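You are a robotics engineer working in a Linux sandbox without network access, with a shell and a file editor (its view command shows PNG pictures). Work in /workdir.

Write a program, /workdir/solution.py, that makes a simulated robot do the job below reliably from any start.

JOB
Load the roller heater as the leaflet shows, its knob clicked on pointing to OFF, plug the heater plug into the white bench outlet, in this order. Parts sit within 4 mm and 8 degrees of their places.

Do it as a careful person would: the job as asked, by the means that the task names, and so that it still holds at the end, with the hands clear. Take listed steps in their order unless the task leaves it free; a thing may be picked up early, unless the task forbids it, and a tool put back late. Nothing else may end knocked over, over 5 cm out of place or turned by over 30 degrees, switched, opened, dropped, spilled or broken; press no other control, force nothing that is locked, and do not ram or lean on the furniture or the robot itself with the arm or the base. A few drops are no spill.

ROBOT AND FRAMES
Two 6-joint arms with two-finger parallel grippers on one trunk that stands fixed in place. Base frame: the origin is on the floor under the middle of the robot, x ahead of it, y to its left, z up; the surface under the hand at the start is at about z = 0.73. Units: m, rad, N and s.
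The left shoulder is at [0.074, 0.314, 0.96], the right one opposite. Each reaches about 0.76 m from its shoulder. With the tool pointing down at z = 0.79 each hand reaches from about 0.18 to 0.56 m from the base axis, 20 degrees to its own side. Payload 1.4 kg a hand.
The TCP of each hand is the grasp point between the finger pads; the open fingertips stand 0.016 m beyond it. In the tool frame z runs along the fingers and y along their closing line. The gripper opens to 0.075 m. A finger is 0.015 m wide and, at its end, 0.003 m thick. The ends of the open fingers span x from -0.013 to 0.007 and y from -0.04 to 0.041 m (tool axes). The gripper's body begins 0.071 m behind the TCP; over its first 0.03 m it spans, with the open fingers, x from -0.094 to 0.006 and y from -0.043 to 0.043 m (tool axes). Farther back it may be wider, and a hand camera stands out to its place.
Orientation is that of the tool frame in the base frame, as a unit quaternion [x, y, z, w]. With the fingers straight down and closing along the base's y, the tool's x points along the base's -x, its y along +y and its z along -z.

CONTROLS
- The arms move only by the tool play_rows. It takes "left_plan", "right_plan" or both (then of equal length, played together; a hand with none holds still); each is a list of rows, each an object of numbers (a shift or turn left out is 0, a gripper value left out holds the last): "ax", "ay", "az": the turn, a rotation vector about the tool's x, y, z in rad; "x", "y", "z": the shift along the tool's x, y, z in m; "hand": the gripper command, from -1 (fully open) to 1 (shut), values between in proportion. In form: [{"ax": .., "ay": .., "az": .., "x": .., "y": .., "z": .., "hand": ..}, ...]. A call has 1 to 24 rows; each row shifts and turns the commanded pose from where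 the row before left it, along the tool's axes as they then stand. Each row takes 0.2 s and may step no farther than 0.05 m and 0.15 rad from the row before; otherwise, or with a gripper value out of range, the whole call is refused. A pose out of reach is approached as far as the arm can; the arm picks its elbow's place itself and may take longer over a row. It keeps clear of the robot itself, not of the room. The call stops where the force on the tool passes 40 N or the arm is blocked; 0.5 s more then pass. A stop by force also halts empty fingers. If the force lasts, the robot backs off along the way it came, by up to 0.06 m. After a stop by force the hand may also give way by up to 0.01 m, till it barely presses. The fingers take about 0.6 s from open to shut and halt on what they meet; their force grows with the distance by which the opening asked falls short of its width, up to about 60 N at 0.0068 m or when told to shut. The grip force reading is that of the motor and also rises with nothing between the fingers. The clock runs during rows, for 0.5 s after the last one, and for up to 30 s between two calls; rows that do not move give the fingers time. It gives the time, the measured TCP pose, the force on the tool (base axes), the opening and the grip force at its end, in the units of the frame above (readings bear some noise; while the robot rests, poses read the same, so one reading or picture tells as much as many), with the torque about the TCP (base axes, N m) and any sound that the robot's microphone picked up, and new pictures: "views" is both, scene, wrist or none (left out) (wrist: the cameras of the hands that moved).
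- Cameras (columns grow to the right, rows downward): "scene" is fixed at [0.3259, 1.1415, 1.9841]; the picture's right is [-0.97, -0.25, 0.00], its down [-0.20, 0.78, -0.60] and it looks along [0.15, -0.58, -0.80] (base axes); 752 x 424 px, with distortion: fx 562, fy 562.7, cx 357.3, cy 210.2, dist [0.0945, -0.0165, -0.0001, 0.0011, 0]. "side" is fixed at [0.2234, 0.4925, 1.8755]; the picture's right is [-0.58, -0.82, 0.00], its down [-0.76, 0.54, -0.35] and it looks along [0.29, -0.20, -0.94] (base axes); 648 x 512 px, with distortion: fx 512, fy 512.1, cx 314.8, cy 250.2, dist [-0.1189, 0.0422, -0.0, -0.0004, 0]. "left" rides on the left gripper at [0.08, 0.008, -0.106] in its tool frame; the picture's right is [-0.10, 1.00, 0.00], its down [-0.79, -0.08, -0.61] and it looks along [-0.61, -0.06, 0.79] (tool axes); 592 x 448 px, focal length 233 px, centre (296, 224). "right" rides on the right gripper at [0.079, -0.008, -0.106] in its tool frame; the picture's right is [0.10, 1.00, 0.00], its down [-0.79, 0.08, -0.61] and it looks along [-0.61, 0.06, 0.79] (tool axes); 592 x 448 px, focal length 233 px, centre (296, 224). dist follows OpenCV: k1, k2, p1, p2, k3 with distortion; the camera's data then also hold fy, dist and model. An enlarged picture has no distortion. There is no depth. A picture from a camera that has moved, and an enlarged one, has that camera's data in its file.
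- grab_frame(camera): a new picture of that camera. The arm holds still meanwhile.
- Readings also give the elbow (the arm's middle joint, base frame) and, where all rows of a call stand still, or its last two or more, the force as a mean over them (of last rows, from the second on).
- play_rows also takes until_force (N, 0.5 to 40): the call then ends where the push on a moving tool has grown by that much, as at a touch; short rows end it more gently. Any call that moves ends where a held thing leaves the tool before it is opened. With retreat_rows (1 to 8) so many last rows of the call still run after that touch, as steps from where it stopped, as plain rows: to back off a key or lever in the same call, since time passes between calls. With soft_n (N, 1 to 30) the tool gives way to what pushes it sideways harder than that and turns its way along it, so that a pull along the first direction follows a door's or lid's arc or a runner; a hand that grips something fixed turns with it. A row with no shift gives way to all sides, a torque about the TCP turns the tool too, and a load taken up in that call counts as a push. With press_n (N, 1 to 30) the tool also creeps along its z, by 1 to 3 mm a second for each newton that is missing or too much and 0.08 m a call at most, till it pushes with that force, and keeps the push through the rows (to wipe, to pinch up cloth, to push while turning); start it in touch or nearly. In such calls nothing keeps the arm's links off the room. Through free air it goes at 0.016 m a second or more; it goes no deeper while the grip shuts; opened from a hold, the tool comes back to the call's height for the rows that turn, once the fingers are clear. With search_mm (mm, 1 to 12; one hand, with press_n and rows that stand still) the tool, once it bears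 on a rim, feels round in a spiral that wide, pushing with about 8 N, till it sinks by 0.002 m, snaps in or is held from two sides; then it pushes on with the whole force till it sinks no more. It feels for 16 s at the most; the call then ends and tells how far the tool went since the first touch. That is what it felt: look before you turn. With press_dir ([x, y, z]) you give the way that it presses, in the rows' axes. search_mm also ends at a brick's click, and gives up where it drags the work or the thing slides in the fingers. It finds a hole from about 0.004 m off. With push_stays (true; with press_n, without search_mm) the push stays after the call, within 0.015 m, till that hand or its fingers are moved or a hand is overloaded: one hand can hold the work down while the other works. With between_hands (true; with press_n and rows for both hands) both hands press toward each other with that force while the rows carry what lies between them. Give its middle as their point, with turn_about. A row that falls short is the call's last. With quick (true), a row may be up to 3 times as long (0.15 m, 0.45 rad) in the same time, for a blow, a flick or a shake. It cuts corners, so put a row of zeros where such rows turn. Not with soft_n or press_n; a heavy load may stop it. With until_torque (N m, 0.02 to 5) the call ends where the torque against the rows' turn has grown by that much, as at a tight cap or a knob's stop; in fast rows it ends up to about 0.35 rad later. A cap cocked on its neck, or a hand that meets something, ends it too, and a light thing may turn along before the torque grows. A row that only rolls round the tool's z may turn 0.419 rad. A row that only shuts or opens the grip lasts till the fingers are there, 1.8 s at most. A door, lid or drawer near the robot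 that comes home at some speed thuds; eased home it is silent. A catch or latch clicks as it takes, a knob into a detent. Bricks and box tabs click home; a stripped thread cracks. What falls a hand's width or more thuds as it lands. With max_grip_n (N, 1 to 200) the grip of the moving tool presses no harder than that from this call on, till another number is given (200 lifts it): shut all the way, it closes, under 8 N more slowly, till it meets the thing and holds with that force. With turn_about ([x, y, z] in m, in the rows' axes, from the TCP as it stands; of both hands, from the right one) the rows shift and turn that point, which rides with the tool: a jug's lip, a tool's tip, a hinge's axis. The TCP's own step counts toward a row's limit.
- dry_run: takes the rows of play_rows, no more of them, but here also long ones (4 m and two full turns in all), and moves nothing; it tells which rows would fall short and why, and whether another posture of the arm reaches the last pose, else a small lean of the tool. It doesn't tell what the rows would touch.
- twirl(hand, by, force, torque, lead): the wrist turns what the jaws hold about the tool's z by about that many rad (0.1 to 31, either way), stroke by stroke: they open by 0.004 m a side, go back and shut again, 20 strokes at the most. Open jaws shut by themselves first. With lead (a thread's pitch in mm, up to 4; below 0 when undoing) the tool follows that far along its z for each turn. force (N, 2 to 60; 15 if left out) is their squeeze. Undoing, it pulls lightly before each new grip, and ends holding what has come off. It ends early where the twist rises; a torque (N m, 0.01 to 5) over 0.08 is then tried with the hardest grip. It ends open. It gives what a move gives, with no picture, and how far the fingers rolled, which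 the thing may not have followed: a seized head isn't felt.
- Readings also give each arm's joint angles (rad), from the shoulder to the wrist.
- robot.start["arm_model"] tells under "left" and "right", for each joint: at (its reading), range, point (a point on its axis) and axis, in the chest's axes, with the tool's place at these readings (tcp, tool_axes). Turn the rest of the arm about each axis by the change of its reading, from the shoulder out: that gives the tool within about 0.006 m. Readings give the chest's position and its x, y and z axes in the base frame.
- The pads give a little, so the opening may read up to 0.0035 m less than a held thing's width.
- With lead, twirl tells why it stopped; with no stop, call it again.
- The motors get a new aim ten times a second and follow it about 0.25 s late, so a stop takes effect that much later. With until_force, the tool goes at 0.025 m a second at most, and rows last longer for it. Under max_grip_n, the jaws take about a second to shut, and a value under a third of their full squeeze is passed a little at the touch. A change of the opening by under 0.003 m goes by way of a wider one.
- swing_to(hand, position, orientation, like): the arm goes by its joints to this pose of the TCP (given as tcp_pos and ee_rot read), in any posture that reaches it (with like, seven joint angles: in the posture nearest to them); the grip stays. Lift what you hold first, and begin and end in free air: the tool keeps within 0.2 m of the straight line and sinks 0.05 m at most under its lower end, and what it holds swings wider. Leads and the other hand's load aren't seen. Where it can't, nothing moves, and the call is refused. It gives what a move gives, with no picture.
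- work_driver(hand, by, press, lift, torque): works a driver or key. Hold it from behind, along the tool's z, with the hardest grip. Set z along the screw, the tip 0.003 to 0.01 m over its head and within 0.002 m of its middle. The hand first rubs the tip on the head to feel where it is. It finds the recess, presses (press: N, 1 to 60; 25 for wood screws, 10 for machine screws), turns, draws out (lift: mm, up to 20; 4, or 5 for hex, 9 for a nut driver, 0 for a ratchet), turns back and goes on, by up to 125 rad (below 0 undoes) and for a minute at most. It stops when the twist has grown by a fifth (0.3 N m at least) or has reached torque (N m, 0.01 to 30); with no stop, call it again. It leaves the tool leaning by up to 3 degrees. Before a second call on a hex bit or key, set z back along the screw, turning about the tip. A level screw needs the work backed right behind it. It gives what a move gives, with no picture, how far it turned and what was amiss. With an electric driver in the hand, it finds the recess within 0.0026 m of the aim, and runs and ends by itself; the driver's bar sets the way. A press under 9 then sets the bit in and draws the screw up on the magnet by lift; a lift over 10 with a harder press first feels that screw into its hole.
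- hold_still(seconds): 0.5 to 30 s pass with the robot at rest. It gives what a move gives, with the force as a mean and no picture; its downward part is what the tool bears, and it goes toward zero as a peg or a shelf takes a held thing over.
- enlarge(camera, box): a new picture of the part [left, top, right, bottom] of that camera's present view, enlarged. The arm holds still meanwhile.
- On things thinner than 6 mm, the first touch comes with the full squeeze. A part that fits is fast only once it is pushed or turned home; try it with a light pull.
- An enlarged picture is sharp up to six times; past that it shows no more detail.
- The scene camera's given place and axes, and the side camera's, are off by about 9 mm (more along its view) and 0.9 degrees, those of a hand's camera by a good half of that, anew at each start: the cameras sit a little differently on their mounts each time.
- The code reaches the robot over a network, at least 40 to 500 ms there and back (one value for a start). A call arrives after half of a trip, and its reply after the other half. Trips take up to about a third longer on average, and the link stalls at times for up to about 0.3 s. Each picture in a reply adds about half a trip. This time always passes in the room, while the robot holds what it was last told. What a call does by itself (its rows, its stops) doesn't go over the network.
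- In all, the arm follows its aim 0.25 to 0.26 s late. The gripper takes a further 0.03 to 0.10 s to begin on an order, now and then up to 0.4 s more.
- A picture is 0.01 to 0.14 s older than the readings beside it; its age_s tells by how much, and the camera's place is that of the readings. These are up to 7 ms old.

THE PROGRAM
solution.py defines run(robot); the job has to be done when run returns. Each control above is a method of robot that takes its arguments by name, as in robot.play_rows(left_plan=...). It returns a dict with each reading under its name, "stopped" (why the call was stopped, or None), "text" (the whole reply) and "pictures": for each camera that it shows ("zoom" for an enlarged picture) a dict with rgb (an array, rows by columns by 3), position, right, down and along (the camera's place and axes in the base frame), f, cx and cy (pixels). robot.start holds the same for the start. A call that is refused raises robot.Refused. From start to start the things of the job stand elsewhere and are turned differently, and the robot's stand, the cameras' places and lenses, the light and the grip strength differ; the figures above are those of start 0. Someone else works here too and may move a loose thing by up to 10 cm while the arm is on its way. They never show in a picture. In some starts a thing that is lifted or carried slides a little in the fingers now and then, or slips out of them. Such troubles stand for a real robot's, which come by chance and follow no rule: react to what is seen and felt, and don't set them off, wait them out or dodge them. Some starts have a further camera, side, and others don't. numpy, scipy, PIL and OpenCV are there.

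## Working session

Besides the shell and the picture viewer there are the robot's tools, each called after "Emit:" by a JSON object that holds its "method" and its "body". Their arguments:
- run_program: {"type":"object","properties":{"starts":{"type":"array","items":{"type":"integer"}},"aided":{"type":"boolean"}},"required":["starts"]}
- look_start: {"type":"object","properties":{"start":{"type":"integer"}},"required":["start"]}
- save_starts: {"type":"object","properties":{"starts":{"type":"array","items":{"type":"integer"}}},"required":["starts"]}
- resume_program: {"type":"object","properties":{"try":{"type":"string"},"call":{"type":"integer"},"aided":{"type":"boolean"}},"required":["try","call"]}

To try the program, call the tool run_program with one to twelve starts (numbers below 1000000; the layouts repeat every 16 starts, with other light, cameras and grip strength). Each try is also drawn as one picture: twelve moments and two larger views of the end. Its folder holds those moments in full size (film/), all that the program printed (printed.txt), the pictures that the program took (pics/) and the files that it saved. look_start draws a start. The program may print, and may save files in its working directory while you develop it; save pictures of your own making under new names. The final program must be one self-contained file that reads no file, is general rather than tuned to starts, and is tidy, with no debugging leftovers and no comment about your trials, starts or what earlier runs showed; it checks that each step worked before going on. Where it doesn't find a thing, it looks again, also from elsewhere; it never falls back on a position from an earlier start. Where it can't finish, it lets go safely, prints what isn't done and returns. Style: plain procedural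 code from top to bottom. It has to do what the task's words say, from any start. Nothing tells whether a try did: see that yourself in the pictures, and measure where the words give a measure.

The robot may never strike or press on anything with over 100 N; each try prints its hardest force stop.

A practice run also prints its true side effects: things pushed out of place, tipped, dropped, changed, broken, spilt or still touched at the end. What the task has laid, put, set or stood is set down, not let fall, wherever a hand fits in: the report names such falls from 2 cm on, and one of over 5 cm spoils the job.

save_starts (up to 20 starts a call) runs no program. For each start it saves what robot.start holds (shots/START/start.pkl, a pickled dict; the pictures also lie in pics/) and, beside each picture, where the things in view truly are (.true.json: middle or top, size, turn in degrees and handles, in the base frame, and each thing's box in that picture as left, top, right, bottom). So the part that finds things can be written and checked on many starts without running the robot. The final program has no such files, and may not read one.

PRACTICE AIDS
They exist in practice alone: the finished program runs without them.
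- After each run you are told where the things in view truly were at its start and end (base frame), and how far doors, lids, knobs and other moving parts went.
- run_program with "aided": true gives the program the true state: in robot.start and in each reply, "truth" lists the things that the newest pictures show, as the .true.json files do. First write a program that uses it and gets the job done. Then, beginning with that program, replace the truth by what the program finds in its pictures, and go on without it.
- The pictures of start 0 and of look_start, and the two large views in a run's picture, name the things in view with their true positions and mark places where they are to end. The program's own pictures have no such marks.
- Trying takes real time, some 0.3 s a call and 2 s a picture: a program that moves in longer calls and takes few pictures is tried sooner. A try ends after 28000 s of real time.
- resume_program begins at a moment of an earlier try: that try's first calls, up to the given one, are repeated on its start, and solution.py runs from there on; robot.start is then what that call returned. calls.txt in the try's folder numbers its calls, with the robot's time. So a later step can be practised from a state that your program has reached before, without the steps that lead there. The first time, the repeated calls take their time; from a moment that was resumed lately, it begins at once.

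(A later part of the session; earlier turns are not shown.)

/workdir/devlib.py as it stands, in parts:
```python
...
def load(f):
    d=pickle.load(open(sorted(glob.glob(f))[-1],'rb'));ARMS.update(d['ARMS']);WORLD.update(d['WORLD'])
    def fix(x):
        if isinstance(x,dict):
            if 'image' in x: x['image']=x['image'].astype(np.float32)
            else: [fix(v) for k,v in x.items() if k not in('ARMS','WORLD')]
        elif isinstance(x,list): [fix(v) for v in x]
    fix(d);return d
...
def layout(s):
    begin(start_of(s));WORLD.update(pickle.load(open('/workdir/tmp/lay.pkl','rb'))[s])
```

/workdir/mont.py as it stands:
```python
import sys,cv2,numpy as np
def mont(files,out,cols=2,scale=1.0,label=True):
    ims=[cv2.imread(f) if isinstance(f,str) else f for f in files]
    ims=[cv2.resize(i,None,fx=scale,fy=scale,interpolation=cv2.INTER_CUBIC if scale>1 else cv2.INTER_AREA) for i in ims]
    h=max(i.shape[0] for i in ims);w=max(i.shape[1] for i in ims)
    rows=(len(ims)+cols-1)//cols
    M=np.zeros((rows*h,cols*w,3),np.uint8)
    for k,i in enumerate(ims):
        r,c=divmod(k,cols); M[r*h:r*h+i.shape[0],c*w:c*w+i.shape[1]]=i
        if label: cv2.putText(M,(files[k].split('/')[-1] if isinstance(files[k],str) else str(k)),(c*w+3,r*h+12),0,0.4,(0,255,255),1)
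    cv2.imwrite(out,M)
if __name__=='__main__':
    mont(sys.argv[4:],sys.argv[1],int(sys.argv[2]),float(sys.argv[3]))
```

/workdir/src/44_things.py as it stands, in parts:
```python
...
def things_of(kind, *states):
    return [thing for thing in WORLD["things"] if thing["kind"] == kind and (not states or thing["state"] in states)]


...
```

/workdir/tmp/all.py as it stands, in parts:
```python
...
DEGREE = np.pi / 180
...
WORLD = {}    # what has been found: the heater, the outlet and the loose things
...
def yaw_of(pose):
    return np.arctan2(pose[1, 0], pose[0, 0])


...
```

```bash
cd /workdir; cat src/55_plan* src/60_handle* src/70_jobs*; cat ex/e4.py devlib.py sub.py show.py
```

```text
# ---------------------------------------------------------------- choosing grasps

TAKING_SLACK, LEAVING_SLACK = 0.014, 0.006    # how much wider than a thing the fingers stand


def symmetries_of(kind):
    """Turns about its upright axis that leave a thing as good as before."""
    count = 36 if kind in ROWS or kind == "pot" else 2 if kind == "cover" else 1
    return tool_pose((0, 0, 0), np.arange(count) * 2 * np.pi / count, np.pi)


def grasps_of(kind):
    """Tool poses in the thing's frame, with the width that each grips and how little it is liked.

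    Beyond tells how far past the TCP the fingers meet the thing; low things are gripped just over their floor.
    """
    along = 0
    if kind == "cover":
        way, pitch, beyond = combinations((0, 1, 2), np.arange(12, 77, 4), (0.008, 0.011))
        heading, along, floor = 90 * (way > 0), -0.02 * (way > 1), 2 * COVER[2] + 0.0035
        width, dislike = np.where(way > 0, 2 * HANDLE[0], 2 * HANDLE[1]), ((pitch - 36) / 16) ** 2 + 100 * beyond + way / 4
    elif kind == "knob":
        heading, pitch, beyond = combinations(np.arange(0, 360, 10), np.arange(0, 56, 5), (0.009,))
        floor, width, dislike = 0.0045, 2 * ROUND[kind][0] + 0 * beyond, np.abs(pitch - 20) / 30
    else:
        heading, pitch, beyond, down = combinations((0,), np.arange(10, 71, 4), (0, 0.005, 0.01), (0.012, 0.006))
        floor, width = None, 2 * ROUND[kind][0] + 0 * beyond
        dislike = np.abs(pitch - 34) / 40 + 150 * beyond + 150 * (0.012 - down)
    grasps = tool_pose((0, 0, 0), heading * DEGREE, pitch * DEGREE)
    grasps = shifted(grasps, np.outer(along, AXES[1]) - beyond[:, None] * grasps[:, :3, 2])
    lowest = carried(grasps, FINGERTIP)[:, 2]
    return shifted(grasps, np.outer(ROUND[kind][1] - down if floor is None else floor - lowest, UP)), width, dislike


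def rating(hand, tools, gap, blocks, lift=0.008):
    """How good tool poses are for coming down to them from lift above: zero at best, minus infinity at worst."""
    shape, tools = tools.shape[:-2], tools.reshape(-1, 4, 4)
    lifted = shifted(tools, lift * UP)
    room = np.minimum(joint_room(hand, tools), joint_room(hand, lifted))
    result, fit = np.full(len(tools), -np.inf), room > 0
    if fit.any():
        local = hand_points(hand, gap)
        points, tips = carried(tools[fit], local), local[:, 2] > -0.015
        away = distances(points, blocks)
        touching = away.min(1) < 0.0015
        away[:, tips] = distances(points[:, tips] + 0.01 * UP, blocks)
        joints = true_joints(hand, lifted[fit])
        cost = (3 * np.log1p(np.exp(-away / 0.003).sum(1)) + 2 * np.exp(-room[fit] / 0.1)
                + 2 * np.exp(-(STRAIGHT_ELBOW - joints[:, 2]) ** 2 / 0.15) + 0.3 * (joints[:, 4:] ** 2).sum(1))
        result[fit] = np.where(touching, -np.inf, -cost)
    return result.reshape(shape)


def lift_for(kind, pose):
    """From how high above a pose a thing has to come straight down to it."""
    return ENTRY[kind] + 0.016 if pose[2, 3] > BENCH_Z + 0.02 else 0.008


def ratings_at(hand, thing, pose, slack, among=slice(None)):
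    """Every grasp of a thing at a pose, in each of its symmetric turns, with its rating."""
    kind = thing["kind"]
    grasps, widths, _ = (part[among] for part in grasps_of(kind))
    tools = pose @ symmetries_of(kind)[None] @ grasps[:, None]
    blocks = obstacles(but=thing) + (blocks_of(dict(thing, pose=pose))[:1] if kind == "cover" else [])
    rated = np.full(tools.shape[:2], -np.inf)
    for width in np.unique(widths):
        rated[widths == width] = rating(hand, tools[widths == width], min(width + slack, OPEN_GAP), blocks,
                                        lift_for(kind, pose))
    return tools, rated


def best_grasp(hand, thing, start, goal):
    """The grasp that serves best to take a thing from start to goal: its rating, tool pose and width."""
    tools, taking = ratings_at(hand, thing, start, TAKING_SLACK)
    _, widths, dislike = grasps_of(thing["kind"])
    total = taking.max(1) - dislike
    possible = np.isfinite(total)
    if possible.any():
        total[possible] += ratings_at(hand, thing, goal, LEAVING_SLACK, possible)[1].max(1)
    k = total.argmax()
    return total[k], tools[k, taking[k].argmax()], widths[k]


# ---------------------------------------------------------------- taking and putting

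GRIP_FORCE = 35
HOVER_Z = BENCH_Z + 0.1


def aligned(kind, pose, like):
    """Of a thing's symmetric poses, the one nearest to another."""
    poses = pose @ symmetries_of(kind)
    return poses[np.linalg.norm(change_to(poses, like), axis=1).argmin()]


def hover_over(hand, tool, rise=0.045):
    return raised(hand, tool, max(tool[2, 3] + rise, HOVER_Z))


def approach(robot, hand, thing, goal):
    """Hover over a thing and see where exactly it is. Gives the grasp that serves for its goal and its width."""
    kind = thing["kind"]
    for _ in range(3):
        planned = thing["pose"]
        score, grasp, width = best_grasp(hand, thing, planned, goal)
        gap = min(width + TAKING_SLACK, OPEN_GAP)
        note("approach", hand, kind, planned[:3, 3] * 1e3, score, np.arccos(-grasp[2, 2]) / DEGREE)  #DBG
        if np.isinf(score) or not park(robot, other(hand)) or not travel(robot, hand, hover_over(hand, grasp), gap):
            break
        view = look(robot, hand)
        thing["quality"] = 0.0
        notice(view)
        pose, share = fit_on_bench(view, kind, thing["pose"], but=thing)
        dump("hover", view=view, pose=pose, kind=kind)  #DBG
        note("hover", share, (pose - planned)[:3, 3] * 1e3)  #DBG
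        if share < 0.5 or not any(thing is known for known in WORLD["things"]):
            forget(thing)
            break
        thing["pose"] = aligned(kind, pose, planned)
        grasp = thing["pose"] @ inverse(planned) @ grasp
        if (np.linalg.norm((pose - planned)[:3, 3]) < 0.012
                and np.isfinite(rating(hand, grasp[None], gap, obstacles(but=thing))[0])):
            return grasp, width
    return None, None


def take(robot, hand, thing, goal):
    """Pick a thing up so that it can be put at its goal. Tells whether the hand holds it."""
    grasp, width = approach(robot, hand, thing, goal)
    if grasp is None:
        return False
    ready = settle(robot, hand, shifted(grasp, 0.022 * UP), 0.001) if width > 0.06 else move(robot, hand, hover_over(hand, grasp, 0.03))
    if ready and settle(robot, hand, grasp, 0.001 if width > 0.06 else 0.002):
        held = grip(robot, hand, GRIP_FORCE)
        note("grip", held * 1e3, width * 1e3, change_to(tool_of(hand), grasp) * 1e3)  #DBG
        if abs(held - width + 0.001) < 0.004:
            offset = inverse(tool_of(hand)) @ thing["pose"]
            aside = carried(offset, inverse(thing["pose"])[:3] @ grasp[:, 3])[1]
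            thing.update(state="held", offset=shifted(offset, (0, -aside, 0)), width=held)
            ARMS[hand]["load"] = thing
            return True
        set_gap(robot, hand, min(width + TAKING_SLACK, OPEN_GAP))
    move(robot, hand, hover_over(hand, grasp))
    return False


def look_at_load(robot, hand, around=None, radius=None):
    """See how the held thing sits in the fingers. Gives the picture, or None if the thing isn't there."""
    thing = ARMS[hand]["load"]
    view = look(robot, hand, around if radius else None, radius)
    pose, share = fit_thing(view, thing["kind"], view["tool"] @ thing["offset"],
                            [0.004, 0.002, 0.004, 0.03, 0.08, 0.03], 0.005, thing, view["tool"][:3, :3])
    dump("load", view=view, pose=pose, kind=thing["kind"])  #DBG
    note("load", share, change_to(inverse(view["tool"]) @ pose, thing["offset"]) * 1e3, ARMS[hand]["gap"] * 1e3)  #DBG
    if share < (0.3 if thing["kind"] == "cover" else 0.5):
        return None
    thing.update(pose=pose, offset=inverse(view["tool"]) @ pose)
    return view


def heater_in(view):
    """The heater's pose as this picture shows it, in which the arm's errors of the moment cancel, or None."""
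    pose, share = fit_or_seek(view, heater_edges, WORLD["heater"], [0.003] * 3 + [0.005] * 3, 0.004, posts(), enough=0.65)
    note("heater", share, change_to(pose, WORLD["heater"]) * 1e3)  #DBG
    return pose if share > 0.35 else WORLD["heater"]


def tool_for(hand, goal):
    """The best tool pose that has the held thing at a goal, or None."""
    thing = ARMS[hand]["load"]
    tools = goal @ symmetries_of(thing["kind"]) @ inverse(thing["offset"])
    rated = rating(hand, tools, min(ARMS[hand]["gap"] + LEAVING_SLACK, OPEN_GAP), obstacles(),
                   lift_for(thing["kind"], goal))
    note("tool_for", rated.max())  #DBG
    return tools[rated.argmax()] if np.isfinite(rated.max()) else None


def let_go(robot, hand, pose):
    """Open the fingers on the held thing, which then rests at this pose, and lift the hand off it."""
    arm = ARMS[hand]
    arm["load"].update(pose=pose, state="loose", quality=0.0, missed=0)
    arm["load"] = None
    play(robot, hand, [arm["command"]] * 2, arm["gap"] + LEAVING_SLACK + 0.002)
    move(robot, hand, hover_over(hand, tool_of(hand)))


def set_down(robot, hand, spot):
    """Stand the held thing on a free spot of the bench. Tells whether it is there."""
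    thing = ARMS[hand]["load"]
    tool = tool_for(hand, spot)
    if tool is None or not travel(robot, hand, hover_over(hand, tool, 0.07)):
        return False
    spot = aligned(thing["kind"], spot, tool @ thing["offset"])
    if look_at_load(robot, hand) is None:
        return False
    tool = spot @ inverse(thing["offset"])
    settle(robot, hand, shifted(tool, 0.01 * UP), 0.004)
    move(robot, hand, shifted(tool, -0.003 * UP), 0.04)
    note("set down", change_to(tool_of(hand), tool) * 1e3, ARMS[hand]["force"])  #DBG
    let_go(robot, hand, spot)
    return True


def slide_down(robot, hand, tool, entry):
    """Lower the load to a pose. Tells whether it went in, rather than coming to rest on an edge."""
    for height in (entry - 0.014, -0.001):
        move(robot, hand, shifted(tool, height * UP), 0.05)
        note("lower", height, change_to(tool_of(hand), tool) * 1e3, ARMS[hand]["force"])  #DBG
        if (tool_of(hand) - tool)[2, 3] > height + 0.009:
            return False
    return True


def feel_down(robot, hand, tool, force):
    """Press the load down into a close fit, feeling round for it. Tells whether it went in."""
    press_down(robot, hand, force, 4, search_mm=4)
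    note("felt", change_to(tool_of(hand), tool) * 1e3, ARMS[hand]["force"])  #DBG
    return (tool_of(hand) - tool)[2, 3] < 0.005


def put_on_heater(robot, hand, seat):
    """Lower the held thing onto its seat on the heater. Tells whether it sits there."""
    thing = ARMS[hand]["load"]
    kind, goal = thing["kind"], WORLD["heater"] @ seat
    tool, above = tool_for(hand, goal), lift_for(kind, goal) * UP
    if tool is None:
        return False
    seat = inverse(WORLD["heater"]) @ aligned(kind, goal, tool @ thing["offset"])
    for _ in range(3):
        if not travel(robot, hand, shifted(tool, above)):
            return False
        view = look_at_load(robot, hand, goal[:3, 3] + above, None if kind == "cover" else 0.08)
        if view is None:
            return False
        tool = heater_in(view) @ seat @ inverse(thing["offset"])
        if not settle(robot, hand, shifted(tool, (ENTRY[kind] + 0.005) * UP)):
            continue
        if (feel_down(robot, hand, tool, 15 if kind == "knob" else 6) if kind in ("knob", "pot")
                else slide_down(robot, hand, tool, ENTRY[kind])):
            let_go(robot, hand, WORLD["heater"] @ seat)
            return sits(robot, hand, thing, seat)
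    return False


def sits(robot, hand, thing, seat):
    """Look whether a thing sits on its seat, and if so mark it as placed."""
    view = look(robot, hand, middle_of(thing), 0.3 if thing["kind"] == "cover" else 0.09)
    goal = heater_in(view) @ seat
    pose, share = fit_thing(view, thing["kind"], goal, [0.002, 0.002, 0.004, 0.02, 0.02, 0.1], 0.004, thing)
    dump("sits", view=view, pose=pose, kind=thing["kind"])  #DBG
    note("sits", share, change_to(pose, goal) * 1e3)  #DBG
    if share > 0.5 and np.linalg.norm((pose - goal)[:3, 3]) < 0.003:
        thing["state"] = "placed"
    return thing["state"] == "placed"


# ---------------------------------------------------------------- loading the heater

RELAY_COST = 1.5


def free_spots(thing, near):
    """Poses on the bench with room round them for this thing, those nearest to a place first."""
    kind = thing["kind"]
    turns = {"cover": np.arange(-90, 90, 15), "knob": np.arange(0, 360, 45)}.get(kind, [0])
    x, y, turn = combinations(np.arange(0.35, 0.53, 0.02), np.arange(-0.08, 0.66, 0.02), turns)
    poses = tool_pose(np.c_[x, y, 0 * x + BENCH_Z], turn * DEGREE, np.pi)
    blocks = [(*found[:6], 2.0) for found in obstacles(but=thing)]
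    room = clearance(shifted(poses, UP), points_of(kind), blocks)
    order = np.argsort(np.hypot(x - near[0], y - near[1]) - 8 * room)
    spots = []
    for pose in poses[order[room[order] > 0.015]]:
        if len(spots) < 6 * len(turns) and all(np.linalg.norm(pose - spot) > 0.05 for spot in spots):
            spots.append(pose)
    return spots


def best_relay(thing, goal):
    """The rating, hand and spot for moving a thing to where the left hand can take it on to its goal."""
    best = (-np.inf, None, None)
    for hand in ARMS:
        if np.isinf(ratings_at(hand, thing, thing["pose"], TAKING_SLACK)[1].max()):
            continue
        for spot in free_spots(thing, (0.42, 0.05 if hand == "right" else 0.3)):
            score = best_grasp(hand, thing, thing["pose"], spot)[0]
            if score > best[0]:
                best = max(best, (min(score, best_grasp("left", thing, spot, goal)[0]), hand, spot),
                           key=lambda option: option[0])
            if best[0] > -1.5:
                return best
    return best


def relay(robot, thing, hand, spot):
    return take(robot, hand, thing, spot) and set_down(robot, hand, spot)


def load_part(robot, kind, x, y):
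    """Bring a thing of this kind to its seat on the heater. Tells whether that worked."""
    seat = pose_at((x, y, SEAT_Z[kind]))
    goal = WORLD["heater"] @ seat
    for _ in range(5):
        if not things_of(kind, "loose") and not search(robot):
            return False
        loose = sorted(things_of(kind, "loose"), key=lambda thing: np.linalg.norm(middle_of(thing)[:2] - (0.4, 0.3)))
        score, thing = -np.inf, loose[0]
        for candidate in loose:
            score, thing = max((score, thing), (best_grasp("left", candidate, candidate["pose"], goal)[0], candidate),
                               key=lambda option: option[0])
            if score > -2:
                break
        note("load_part", kind, score)  #DBG
        if score < -2.5:
            better, hand, spot = best_relay(thing, goal)
            note("relay", better, hand)  #DBG
            if better - RELAY_COST > score or kind == "cover" and np.isfinite(better):
                relay(robot, thing, hand, spot)
                continue
        if take(robot, "left", thing, goal) and put_on_heater(robot, "left", seat):
            return True
        if ARMS["left"]["load"] is not None:
            return False
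    return False


def load_heater(robot):
    for kind, x, y in PEGS + [("knob", *SHAFT), ("pot", *WELL), ("cover", 0, 0)]:
        if not load_part(robot, kind, x, y):
            return False
        dump("state")  #DBG
    return True


def experiment(robot):
    begin(robot.start)
    note("survey", survey(robot), missing())
    dump("world")
    note("loaded", load_heater(robot))
import glob,pickle,json,sys,time
def _load():
    s=''.join(open(f).read() for f in sorted(glob.glob('/workdir/src/*.py')))
    open('/workdir/tmp/all.py','w').write(s)
    return compile(s,'/workdir/tmp/all.py','exec')
exec(_load())
from mont import mont
np.set_printoptions(precision=3,suppress=True,linewidth=200)
TR=pickle.load(open('/workdir/truth.pkl','rb'))
VERB=True
def note(*a):
    if VERB: print(*[round(x,4) if isinstance(x,float) else x for x in a])
def dump(*a,**k): pass
def loadlog(d): return pickle.load(open(d+'/log.pkl','rb'))
def start_of(s): return pickle.load(open(f'/workdir/shots/{s%16}/start.pkl','rb'))
def read_of(r,h): return pose_at(r[h+"_tcp_pos"],Rotation.from_quat(r[h+"_ee_rot"]).as_rotvec())
def bgr(view,scale=1): return cv2.resize(np.clip(view['image'][...,::-1],0,255).astype(np.uint8),None,fx=scale,fy=scale,interpolation=cv2.INTER_CUBIC)
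def draw(view,model,pose,scale=2,img=None,col=(0,255,0),posts=()):
    im=bgr(view,scale) if img is None else img
    E,u,n=edges_in(view,model,pose,posts)
    for a,b in zip(u,n[:,::-1]*[-1,1]):
        a=(a+.5)*scale-.5
        cv2.line(im,tuple(((a-b*1.5)*16).astype(int)),tuple(((a+b*1.5)*16).astype(int)),col,1,cv2.LINE_AA,4)
    return im
def load(f):
    d=pickle.load(open(sorted(glob.glob(f))[-1],'rb'));ARMS.update(d['ARMS']);WORLD.update(d['WORLD'])
    def fix(x):
        if isinstance(x,dict):
            if 'image' in x: x['image']=x['image'].astype(np.float32)
            else: [fix(v) for k,v in x.items() if k not in('ARMS','WORLD')]
        elif isinstance(x,list): [fix(v) for v in x]
    fix(d);return d
def truth(s,name): return [t for t in TR[s%16] if name in t['name']]
def sub(f,a,b):
    f='/workdir/src/'+f if '/' not in f else f
    s=open(f).read();assert s.count(a)==1,(f,a,s.count(a));open(f,'w').write(s.replace(a,b))
def shape_fit(groups,make,H,names,reaches=(8,6,4,3,2,2),sig=.003,faint=2.):
    """groups: dicts view,pose,spread ; make(H)->model whose row count doesn't depend on small changes of H"""
    H=dict(H)
    for g in groups: g.setdefault('start',g['pose'])
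    for reach in reaches:
        M=make(H);Ms=[make({**H,k:H[k]+1e-6}) for k in names];As=np.eye(len(names))/sig**2;bs=np.zeros(len(names))
        for g in groups:
            v=g['view'];pose,g['share'],A=fit_edges([v],M,g['pose'],g['spread'],(reach,),g.get('posts',()),faint=faint);g['pose']=pose
            if g['share']<.15: continue
            eye=carried(inverse(pose),v['pose'][:3,3]);E=M(eye);rows,u,n=edges_in(v,M,pose,g.get('posts',()))
            keys={tuple(r):i for i,r in enumerate(E)};idx=[keys[tuple(r)] for r in rows]
            off,st=nearest_edges(v,u,n,rows[:,9],reach);X=carried(pose,rows[:,:3])
            G=np.stack([((project(v,X+1e-5*e)-u)*n).sum(1)/1e-5 for e in np.eye(3)],1)
            Js=[]
            for m in Ms:
                E2=m(eye);Js.append((G*((E2[idx,:3]-rows[:,:3])@pose[:3,:3].T)).sum(1)/1e-6 if len(E2)==len(E) else np.zeros(len(rows)))
            Js=np.stack(Js,1);Js[np.abs(Js)>5e4]=0;J=np.hstack([G,np.cross(X-pose[:3,3],G),Js]);s=max(.5,reach/3)
            w=np.clip((st-faint)/(3*faint),0,1)/(1+(off/s)**2)**2/(2*s)**2
            A=J.T@(J*w[:,None]);b=J.T@(w*off);P=np.diag(1/np.array(g['spread'])**2);A[:6,:6]+=P;b[:6]-=P@change_to(pose,g['start'])
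            K=np.linalg.solve(A[:6,:6],A[:6,6:]);As+=A[6:,6:]-A[6:,:6]@K;bs+=b[6:]-K.T@b[:6]
        for k,x in zip(names,np.linalg.solve(As,bs)): H[k]+=x
    print(np.round([g['share'] for g in groups],2),{k:round(float(H[k])*1e3,2) for k in names})
    return H
def closeups(name):
    for s in (2,9,12,15):
        d=load(f'runs/009_start{s}/d*close.pkl')
        for v in d['close'][name]:
            if v: yield s,v
def crop(im,v,c,r,scale):
    u=project(v,c)*scale;h=int(r*v['f']/np.linalg.norm(c-v['pose'][:3,3])*scale);im=np.pad(im,((h,h),(h,h),(0,0)));x,y=np.clip(u.astype(int),0,np.array(im.shape[1::-1])-2*h)
    return cv2.resize(im[y:y+2*h,x:x+2*h],(300,300),interpolation=cv2.INTER_AREA)[::-1,::-1]
def layout(s):
    begin(start_of(s));WORLD.update(pickle.load(open('/workdir/tmp/lay.pkl','rb'))[s])
import glob
def _f(f): return glob.glob('/workdir/src/'+f+'*')[0] if '/' not in f else f
def sub(f,a,b):
    f=_f(f);s=open(f).read();assert s.count(a)==1,(f,a,s.count(a));open(f,'w').write(s.replace(a,b))
def redef(f,name,new):
    """replace the top-level function name by new text"""
    import re
    f=_f(f);s=open(f).read();m=re.search(r'^def '+name+r'\(.*?(?=^\S|\Z)',s,re.S|re.M);assert m,name
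    open(f,'w').write(s[:m.start()]+(new.strip('\n')+'\n\n\n' if new.strip() else '')+s[m.end():])
"""show.py RUN_DIR n1 n2 ... : overlays of the dumps with these call numbers"""
from devlib import *
ims=[]
for n in sys.argv[2:]:
    for f in sorted(glob.glob(sys.argv[1]+'/d%04d_*.pkl'%int(n))):
        d=load(f)
        if 'view' not in d: continue
        v=d['view'];im=bgr(v,1)
        draw(v,heater_edges,d.get('heater',WORLD['heater']),1,im,(0,255,255),posts())
        if 'pose' in d: draw(v,model_of(d['kind']),d['pose'],1,im)
        im=np.ascontiguousarray(im[::-1,::-1]);cv2.putText(im,f.split('/')[-1][:-4],(5,15),0,.5,(0,0,255),1);ims.append(im)
w=2 if len(ims)in(2,4) else min(3,len(ims));ims+=[ims[0]*0]*(-len(ims)%w)
cv2.imwrite('tmp/a.png',np.vstack([np.hstack(ims[i:i+w]) for i in range(0,len(ims),w)]))
```

```bash
cd /workdir; cat t13.py; cat mklay.py; ls runs | tail -20; ls runs/016_start13 | head -80
```

```text
from devlib import *
def pitch(T): return round(np.arccos(-T[2,2])/DEGREE)
def fill():
    for k,x,y in PEGS:
        t=things_of(k,'loose')[0];t.update(pose=WORLD['heater']@pose_at((x,y,.042)),state='placed')
if __name__=='__main__':
  for s in range(16):
    layout(s);fill();o=[]
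    for k,xy in (('knob',SHAFT),('pot',WELL),('cover',(0,0))):
        t=things_of(k)[0];g=WORLD['heater']@pose_at((*xy,SEAT_Z[k]))
        sc,T,w=best_grasp('left',t,t['pose'],g);t0=time.time()
        o.append('%s(%.2f,%.2f) %.1f@%d w%d'%(k,*t['pose'][:2,3],sc,pitch(T),w*1e3))
        if sc<-3.5:
            b,h,sp=best_relay(t,g);o.append('-> relay %.1f %s %s %.0fs'%(b,h,None if sp is None else (sp[:2,3],round(yaw_of(sp)/DEGREE)),time.time()-t0))
        t.update(pose=g,state='placed')
    print(s,*o,sep=' | ')
# worlds in the truth frame for offline planning
from devlib import *
from scipy.optimize import least_squares
KIND={'large':'large','medium':'medium','small':'small','pot':'pot','knob':'knob','cover':'cover'}
L={}
for s in range(16):
    fs=sorted(glob.glob(f'runs/0*_start{s}/d*world.pkl'))
    if not fs: print(s,'none');continue
    d=pickle.load(open(fs[-1],'rb'));W=d['WORLD']
    th=W['things']
    T={k:np.array([t['centre'][:2] for t in truth(s,k)]) for k in KIND}
    def res(p):
        X=pose_at((p[0],p[1],0),(0,0,p[2]));o=[]
        for t in th:
            if t['kind'] in ROWS:
                e=carried(X,t['pose'][:3,3])[:2]-T[t['kind']];o.append(e[np.linalg.norm(e,axis=1).argmin()])
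        return np.ravel(o)
    p=least_squares(res,np.zeros(3),loss='cauchy',f_scale=.005).x;X=pose_at((p[0],p[1],0),(0,0,p[2]))
    things=[{'kind':k,'pose':pose_at((*t['centre'][:2],.73),(0,0,t['yaw']*DEGREE)),'state':'loose','quality':1,'missed':0} for k in KIND for t in truth(s,k)]
    ex={t['kind']:X@t['pose'] for t in th if t['kind'] in('outlet','plug','cover','knob')}
    ex.update({k:X@v for k,v in W.get('fixtures',{}).items() if isinstance(v,np.ndarray)})
    H=X@W['heater']
    print(s,H[:2,3],round(yaw_of(H)/DEGREE,1),{k:(np.round((inverse(H)@v)[:2,3],3).tolist(),round(yaw_of(inverse(H)@v)/DEGREE) if k!='plug' else round(np.arctan2(*(inverse(H)@v)[1::-1,2])/DEGREE)) for k,v in ex.items() if k in('outlet','plug')},[(k,round(wrapped(yaw_of(ex[k])-truth(s,k)[0]['yaw']*DEGREE)/DEGREE)) for k in('cover','knob') if k in ex])
    L[s]=dict(heater=H,things=things,ex=ex,mount={h:d['ARMS'][h]['mount'] for h in d['ARMS']})
pickle.dump(L,open('tmp/lay0.pkl','wb'))
010_start1
010_start10
010_start14
010_start3
010_start4
010_start5
010_start6
010_start7
010_start8
011_start8
012_start8
013_start0
013_start11
013_start13
014_start0
015_start13
016_start0
016_start13
016_start2
016_start9
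calls.txt
d0082_survey.pkl
d0095_world.pkl
d0098_hover.pkl
d0104_load.pkl
d0113_sits.pkl
d0113_state.pkl
d0116_hover.pkl
d0123_load.pkl
d0131_sits.pkl
d0131_state.pkl
d0135_hover.pkl
d0143_load.pkl
d0151_sits.pkl
d0151_state.pkl
d0155_hover.pkl
d0163_load.pkl
d0172_sits.pkl
d0172_state.pkl
d0176_hover.pkl
d0182_load.pkl
d0190_sits.pkl
d0190_state.pkl
d0193_hover.pkl
d0200_load.pkl
d0208_sits.pkl
d0208_state.pkl
d0211_hover.pkl
d0218_load.pkl
d0226_sits.pkl
d0226_state.pkl
d0229_hover.pkl
d0237_load.pkl
d0245_sits.pkl
d0245_state.pkl
d0248_hover.pkl
d0255_load.pkl
d0265_sits.pkl
d0265_state.pkl
d0268_hover.pkl
d0275_load.pkl
d0283_sits.pkl
d0283_state.pkl
d0286_hover.pkl
d0292_load.pkl
d0300_sits.pkl
d0300_state.pkl
d0304_hover.pkl
d0312_load.pkl
d0321_sits.pkl
d0321_state.pkl
d0325_hover.pkl
d0333_load.pkl
d0342_sits.pkl
d0342_state.pkl
d0345_hover.pkl
d0353_load.pkl
d0362_sits.pkl
d0362_state.pkl
d0366_hover.pkl
d0373_load.pkl
d0381_sits.pkl
d0381_state.pkl
d0385_hover.pkl
d0388_hover.pkl
d0391_hover.pkl
d0399_load.pkl
d0409_sits.pkl
d0409_state.pkl
film
film.png
log.txt
pics
printed.txt
solution.py
```

View /workdir/start0/pics/000_side.png

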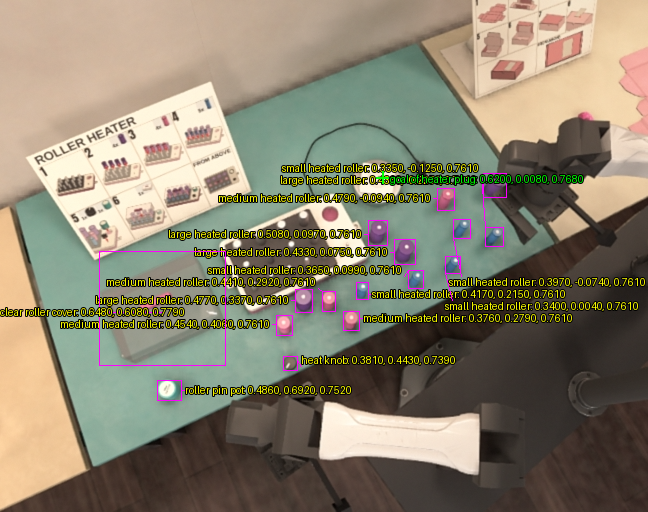

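```bash
cd /workdir; cat > t14.py <<'E'
from devlib import *
for s in range(16):
    layout(s);H=WORLD['heater'];o=things_of('outlet')[0]['pose'];p=things_of('plug')[0]['pose']
    print(s,'H',H[:2,3],round(yaw_of(H)/DEGREE),'outlet',o[:3,3],round(yaw_of(o)/DEGREE),'plug',p[:3,3],'cord dir',round(np.arctan2(p[1,2],p[0,2])/DEGREE),p[:3,0])
ims=[]
for s in (0,3,7):
    d=pickle.load(open(sorted(glob.glob(f'runs/010_start{s}/d*close.pkl'))[-1],'rb'))
    print({k:len(v) for k,v in d['close'].items()})
    for k,vs in d['close'].items():
        for v in vs:
            if v and s==0: ims.append(np.ascontiguousarray(v['image'][::-1,::-1,::-1]))
ims+=[ims[0]*0]*(-len(ims)%3)
cv2.imwrite('tmp/a.png',np.vstack([np.hstack(ims[i:i+3]) for i in range(0,len(ims),3)]))
E
python t14.py
```

```text
0 H [0.595 0.318] -10 outlet [0.618 0.007 0.766] 45 plug [ 0.568 -0.109  0.743] cord dir -13 [ 0. -0.  1.]
1 H [0.595 0.39 ] -10 outlet [0.618 0.079 0.766] 45 plug [ 0.624 -0.028  0.743] cord dir -14 [ 0. -0.  1.]
2 H [0.595 0.247] -10 outlet [ 0.619 -0.064  0.766] 45 plug [ 0.599 -0.185  0.744] cord dir -10 [-0.  0.  1.]
3 H [0.56  0.355] -10 outlet [0.584 0.044 0.766] 45 plug [ 0.546 -0.076  0.743] cord dir -25 [-0.  0.  1.]
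4 H [0.596 0.319] -10 outlet [0.62  0.008 0.766] 45 plug [ 0.627 -0.112  0.743] cord dir -16 [-0.  0.  1.]
5 H [0.559 0.285] -10 outlet [ 0.582 -0.026  0.766] 45 plug [ 0.578 -0.151  0.743] cord dir -9 [0. 0. 1.]
6 H [0.595 0.249] -10 outlet [ 0.619 -0.062  0.766] 45 plug [ 0.578 -0.186  0.743] cord dir -5 [-0. -0.  1.]
7 H [0.596 0.246] -10 outlet [ 0.62  -0.065  0.766] 45 plug [ 0.612 -0.193  0.743] cord dir -9 [0. 0. 1.]
8 H [0.594 0.319] -10 outlet [0.617 0.008 0.766] 45 plug [ 0.59  -0.074  0.743] cord dir -15 [ 0. -0.  1.]
9 H [0.558 0.284] -10 outlet [ 0.581 -0.028  0.766] 45 plug [ 0.562 -0.149  0.744] cord dir -10 [-0.  0.  1.]
10 H [0.595 0.39 ] -10 outlet [0.618 0.079 0.766] 45 plug [ 0.559 -0.032  0.743] cord dir -12 [0. 0. 1.]
11 H [0.56  0.249] -10 outlet [ 0.583 -0.062  0.766] 45 plug [ 0.563 -0.183  0.744] cord dir -10 [-0.  0.  1.]
12 H [0.59  0.322] -10 outlet [0.613 0.011 0.766] 45 plug [ 0.593 -0.11   0.744] cord dir -10 [-0.  0.  1.]
13 H [0.56  0.285] -10 outlet [ 0.583 -0.026  0.766] 45 plug [ 0.563 -0.147  0.744] cord dir -10 [-0.  0.  1.]
14 H [0.595 0.249] -10 outlet [ 0.618 -0.062  0.766] 45 plug [ 0.584 -0.182  0.743] cord dir 4 [-0. -0.  1.]
15 H [0.602 0.319] -10 outlet [0.626 0.008 0.766] 45 plug [ 0.606 -0.114  0.744] cord dir -10 [-0.  0.  1.]
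{'plug': 6, 'outlet': 3}
{'plug': 6, 'outlet': 3}
{'plug': 6, 'outlet': 3}
```

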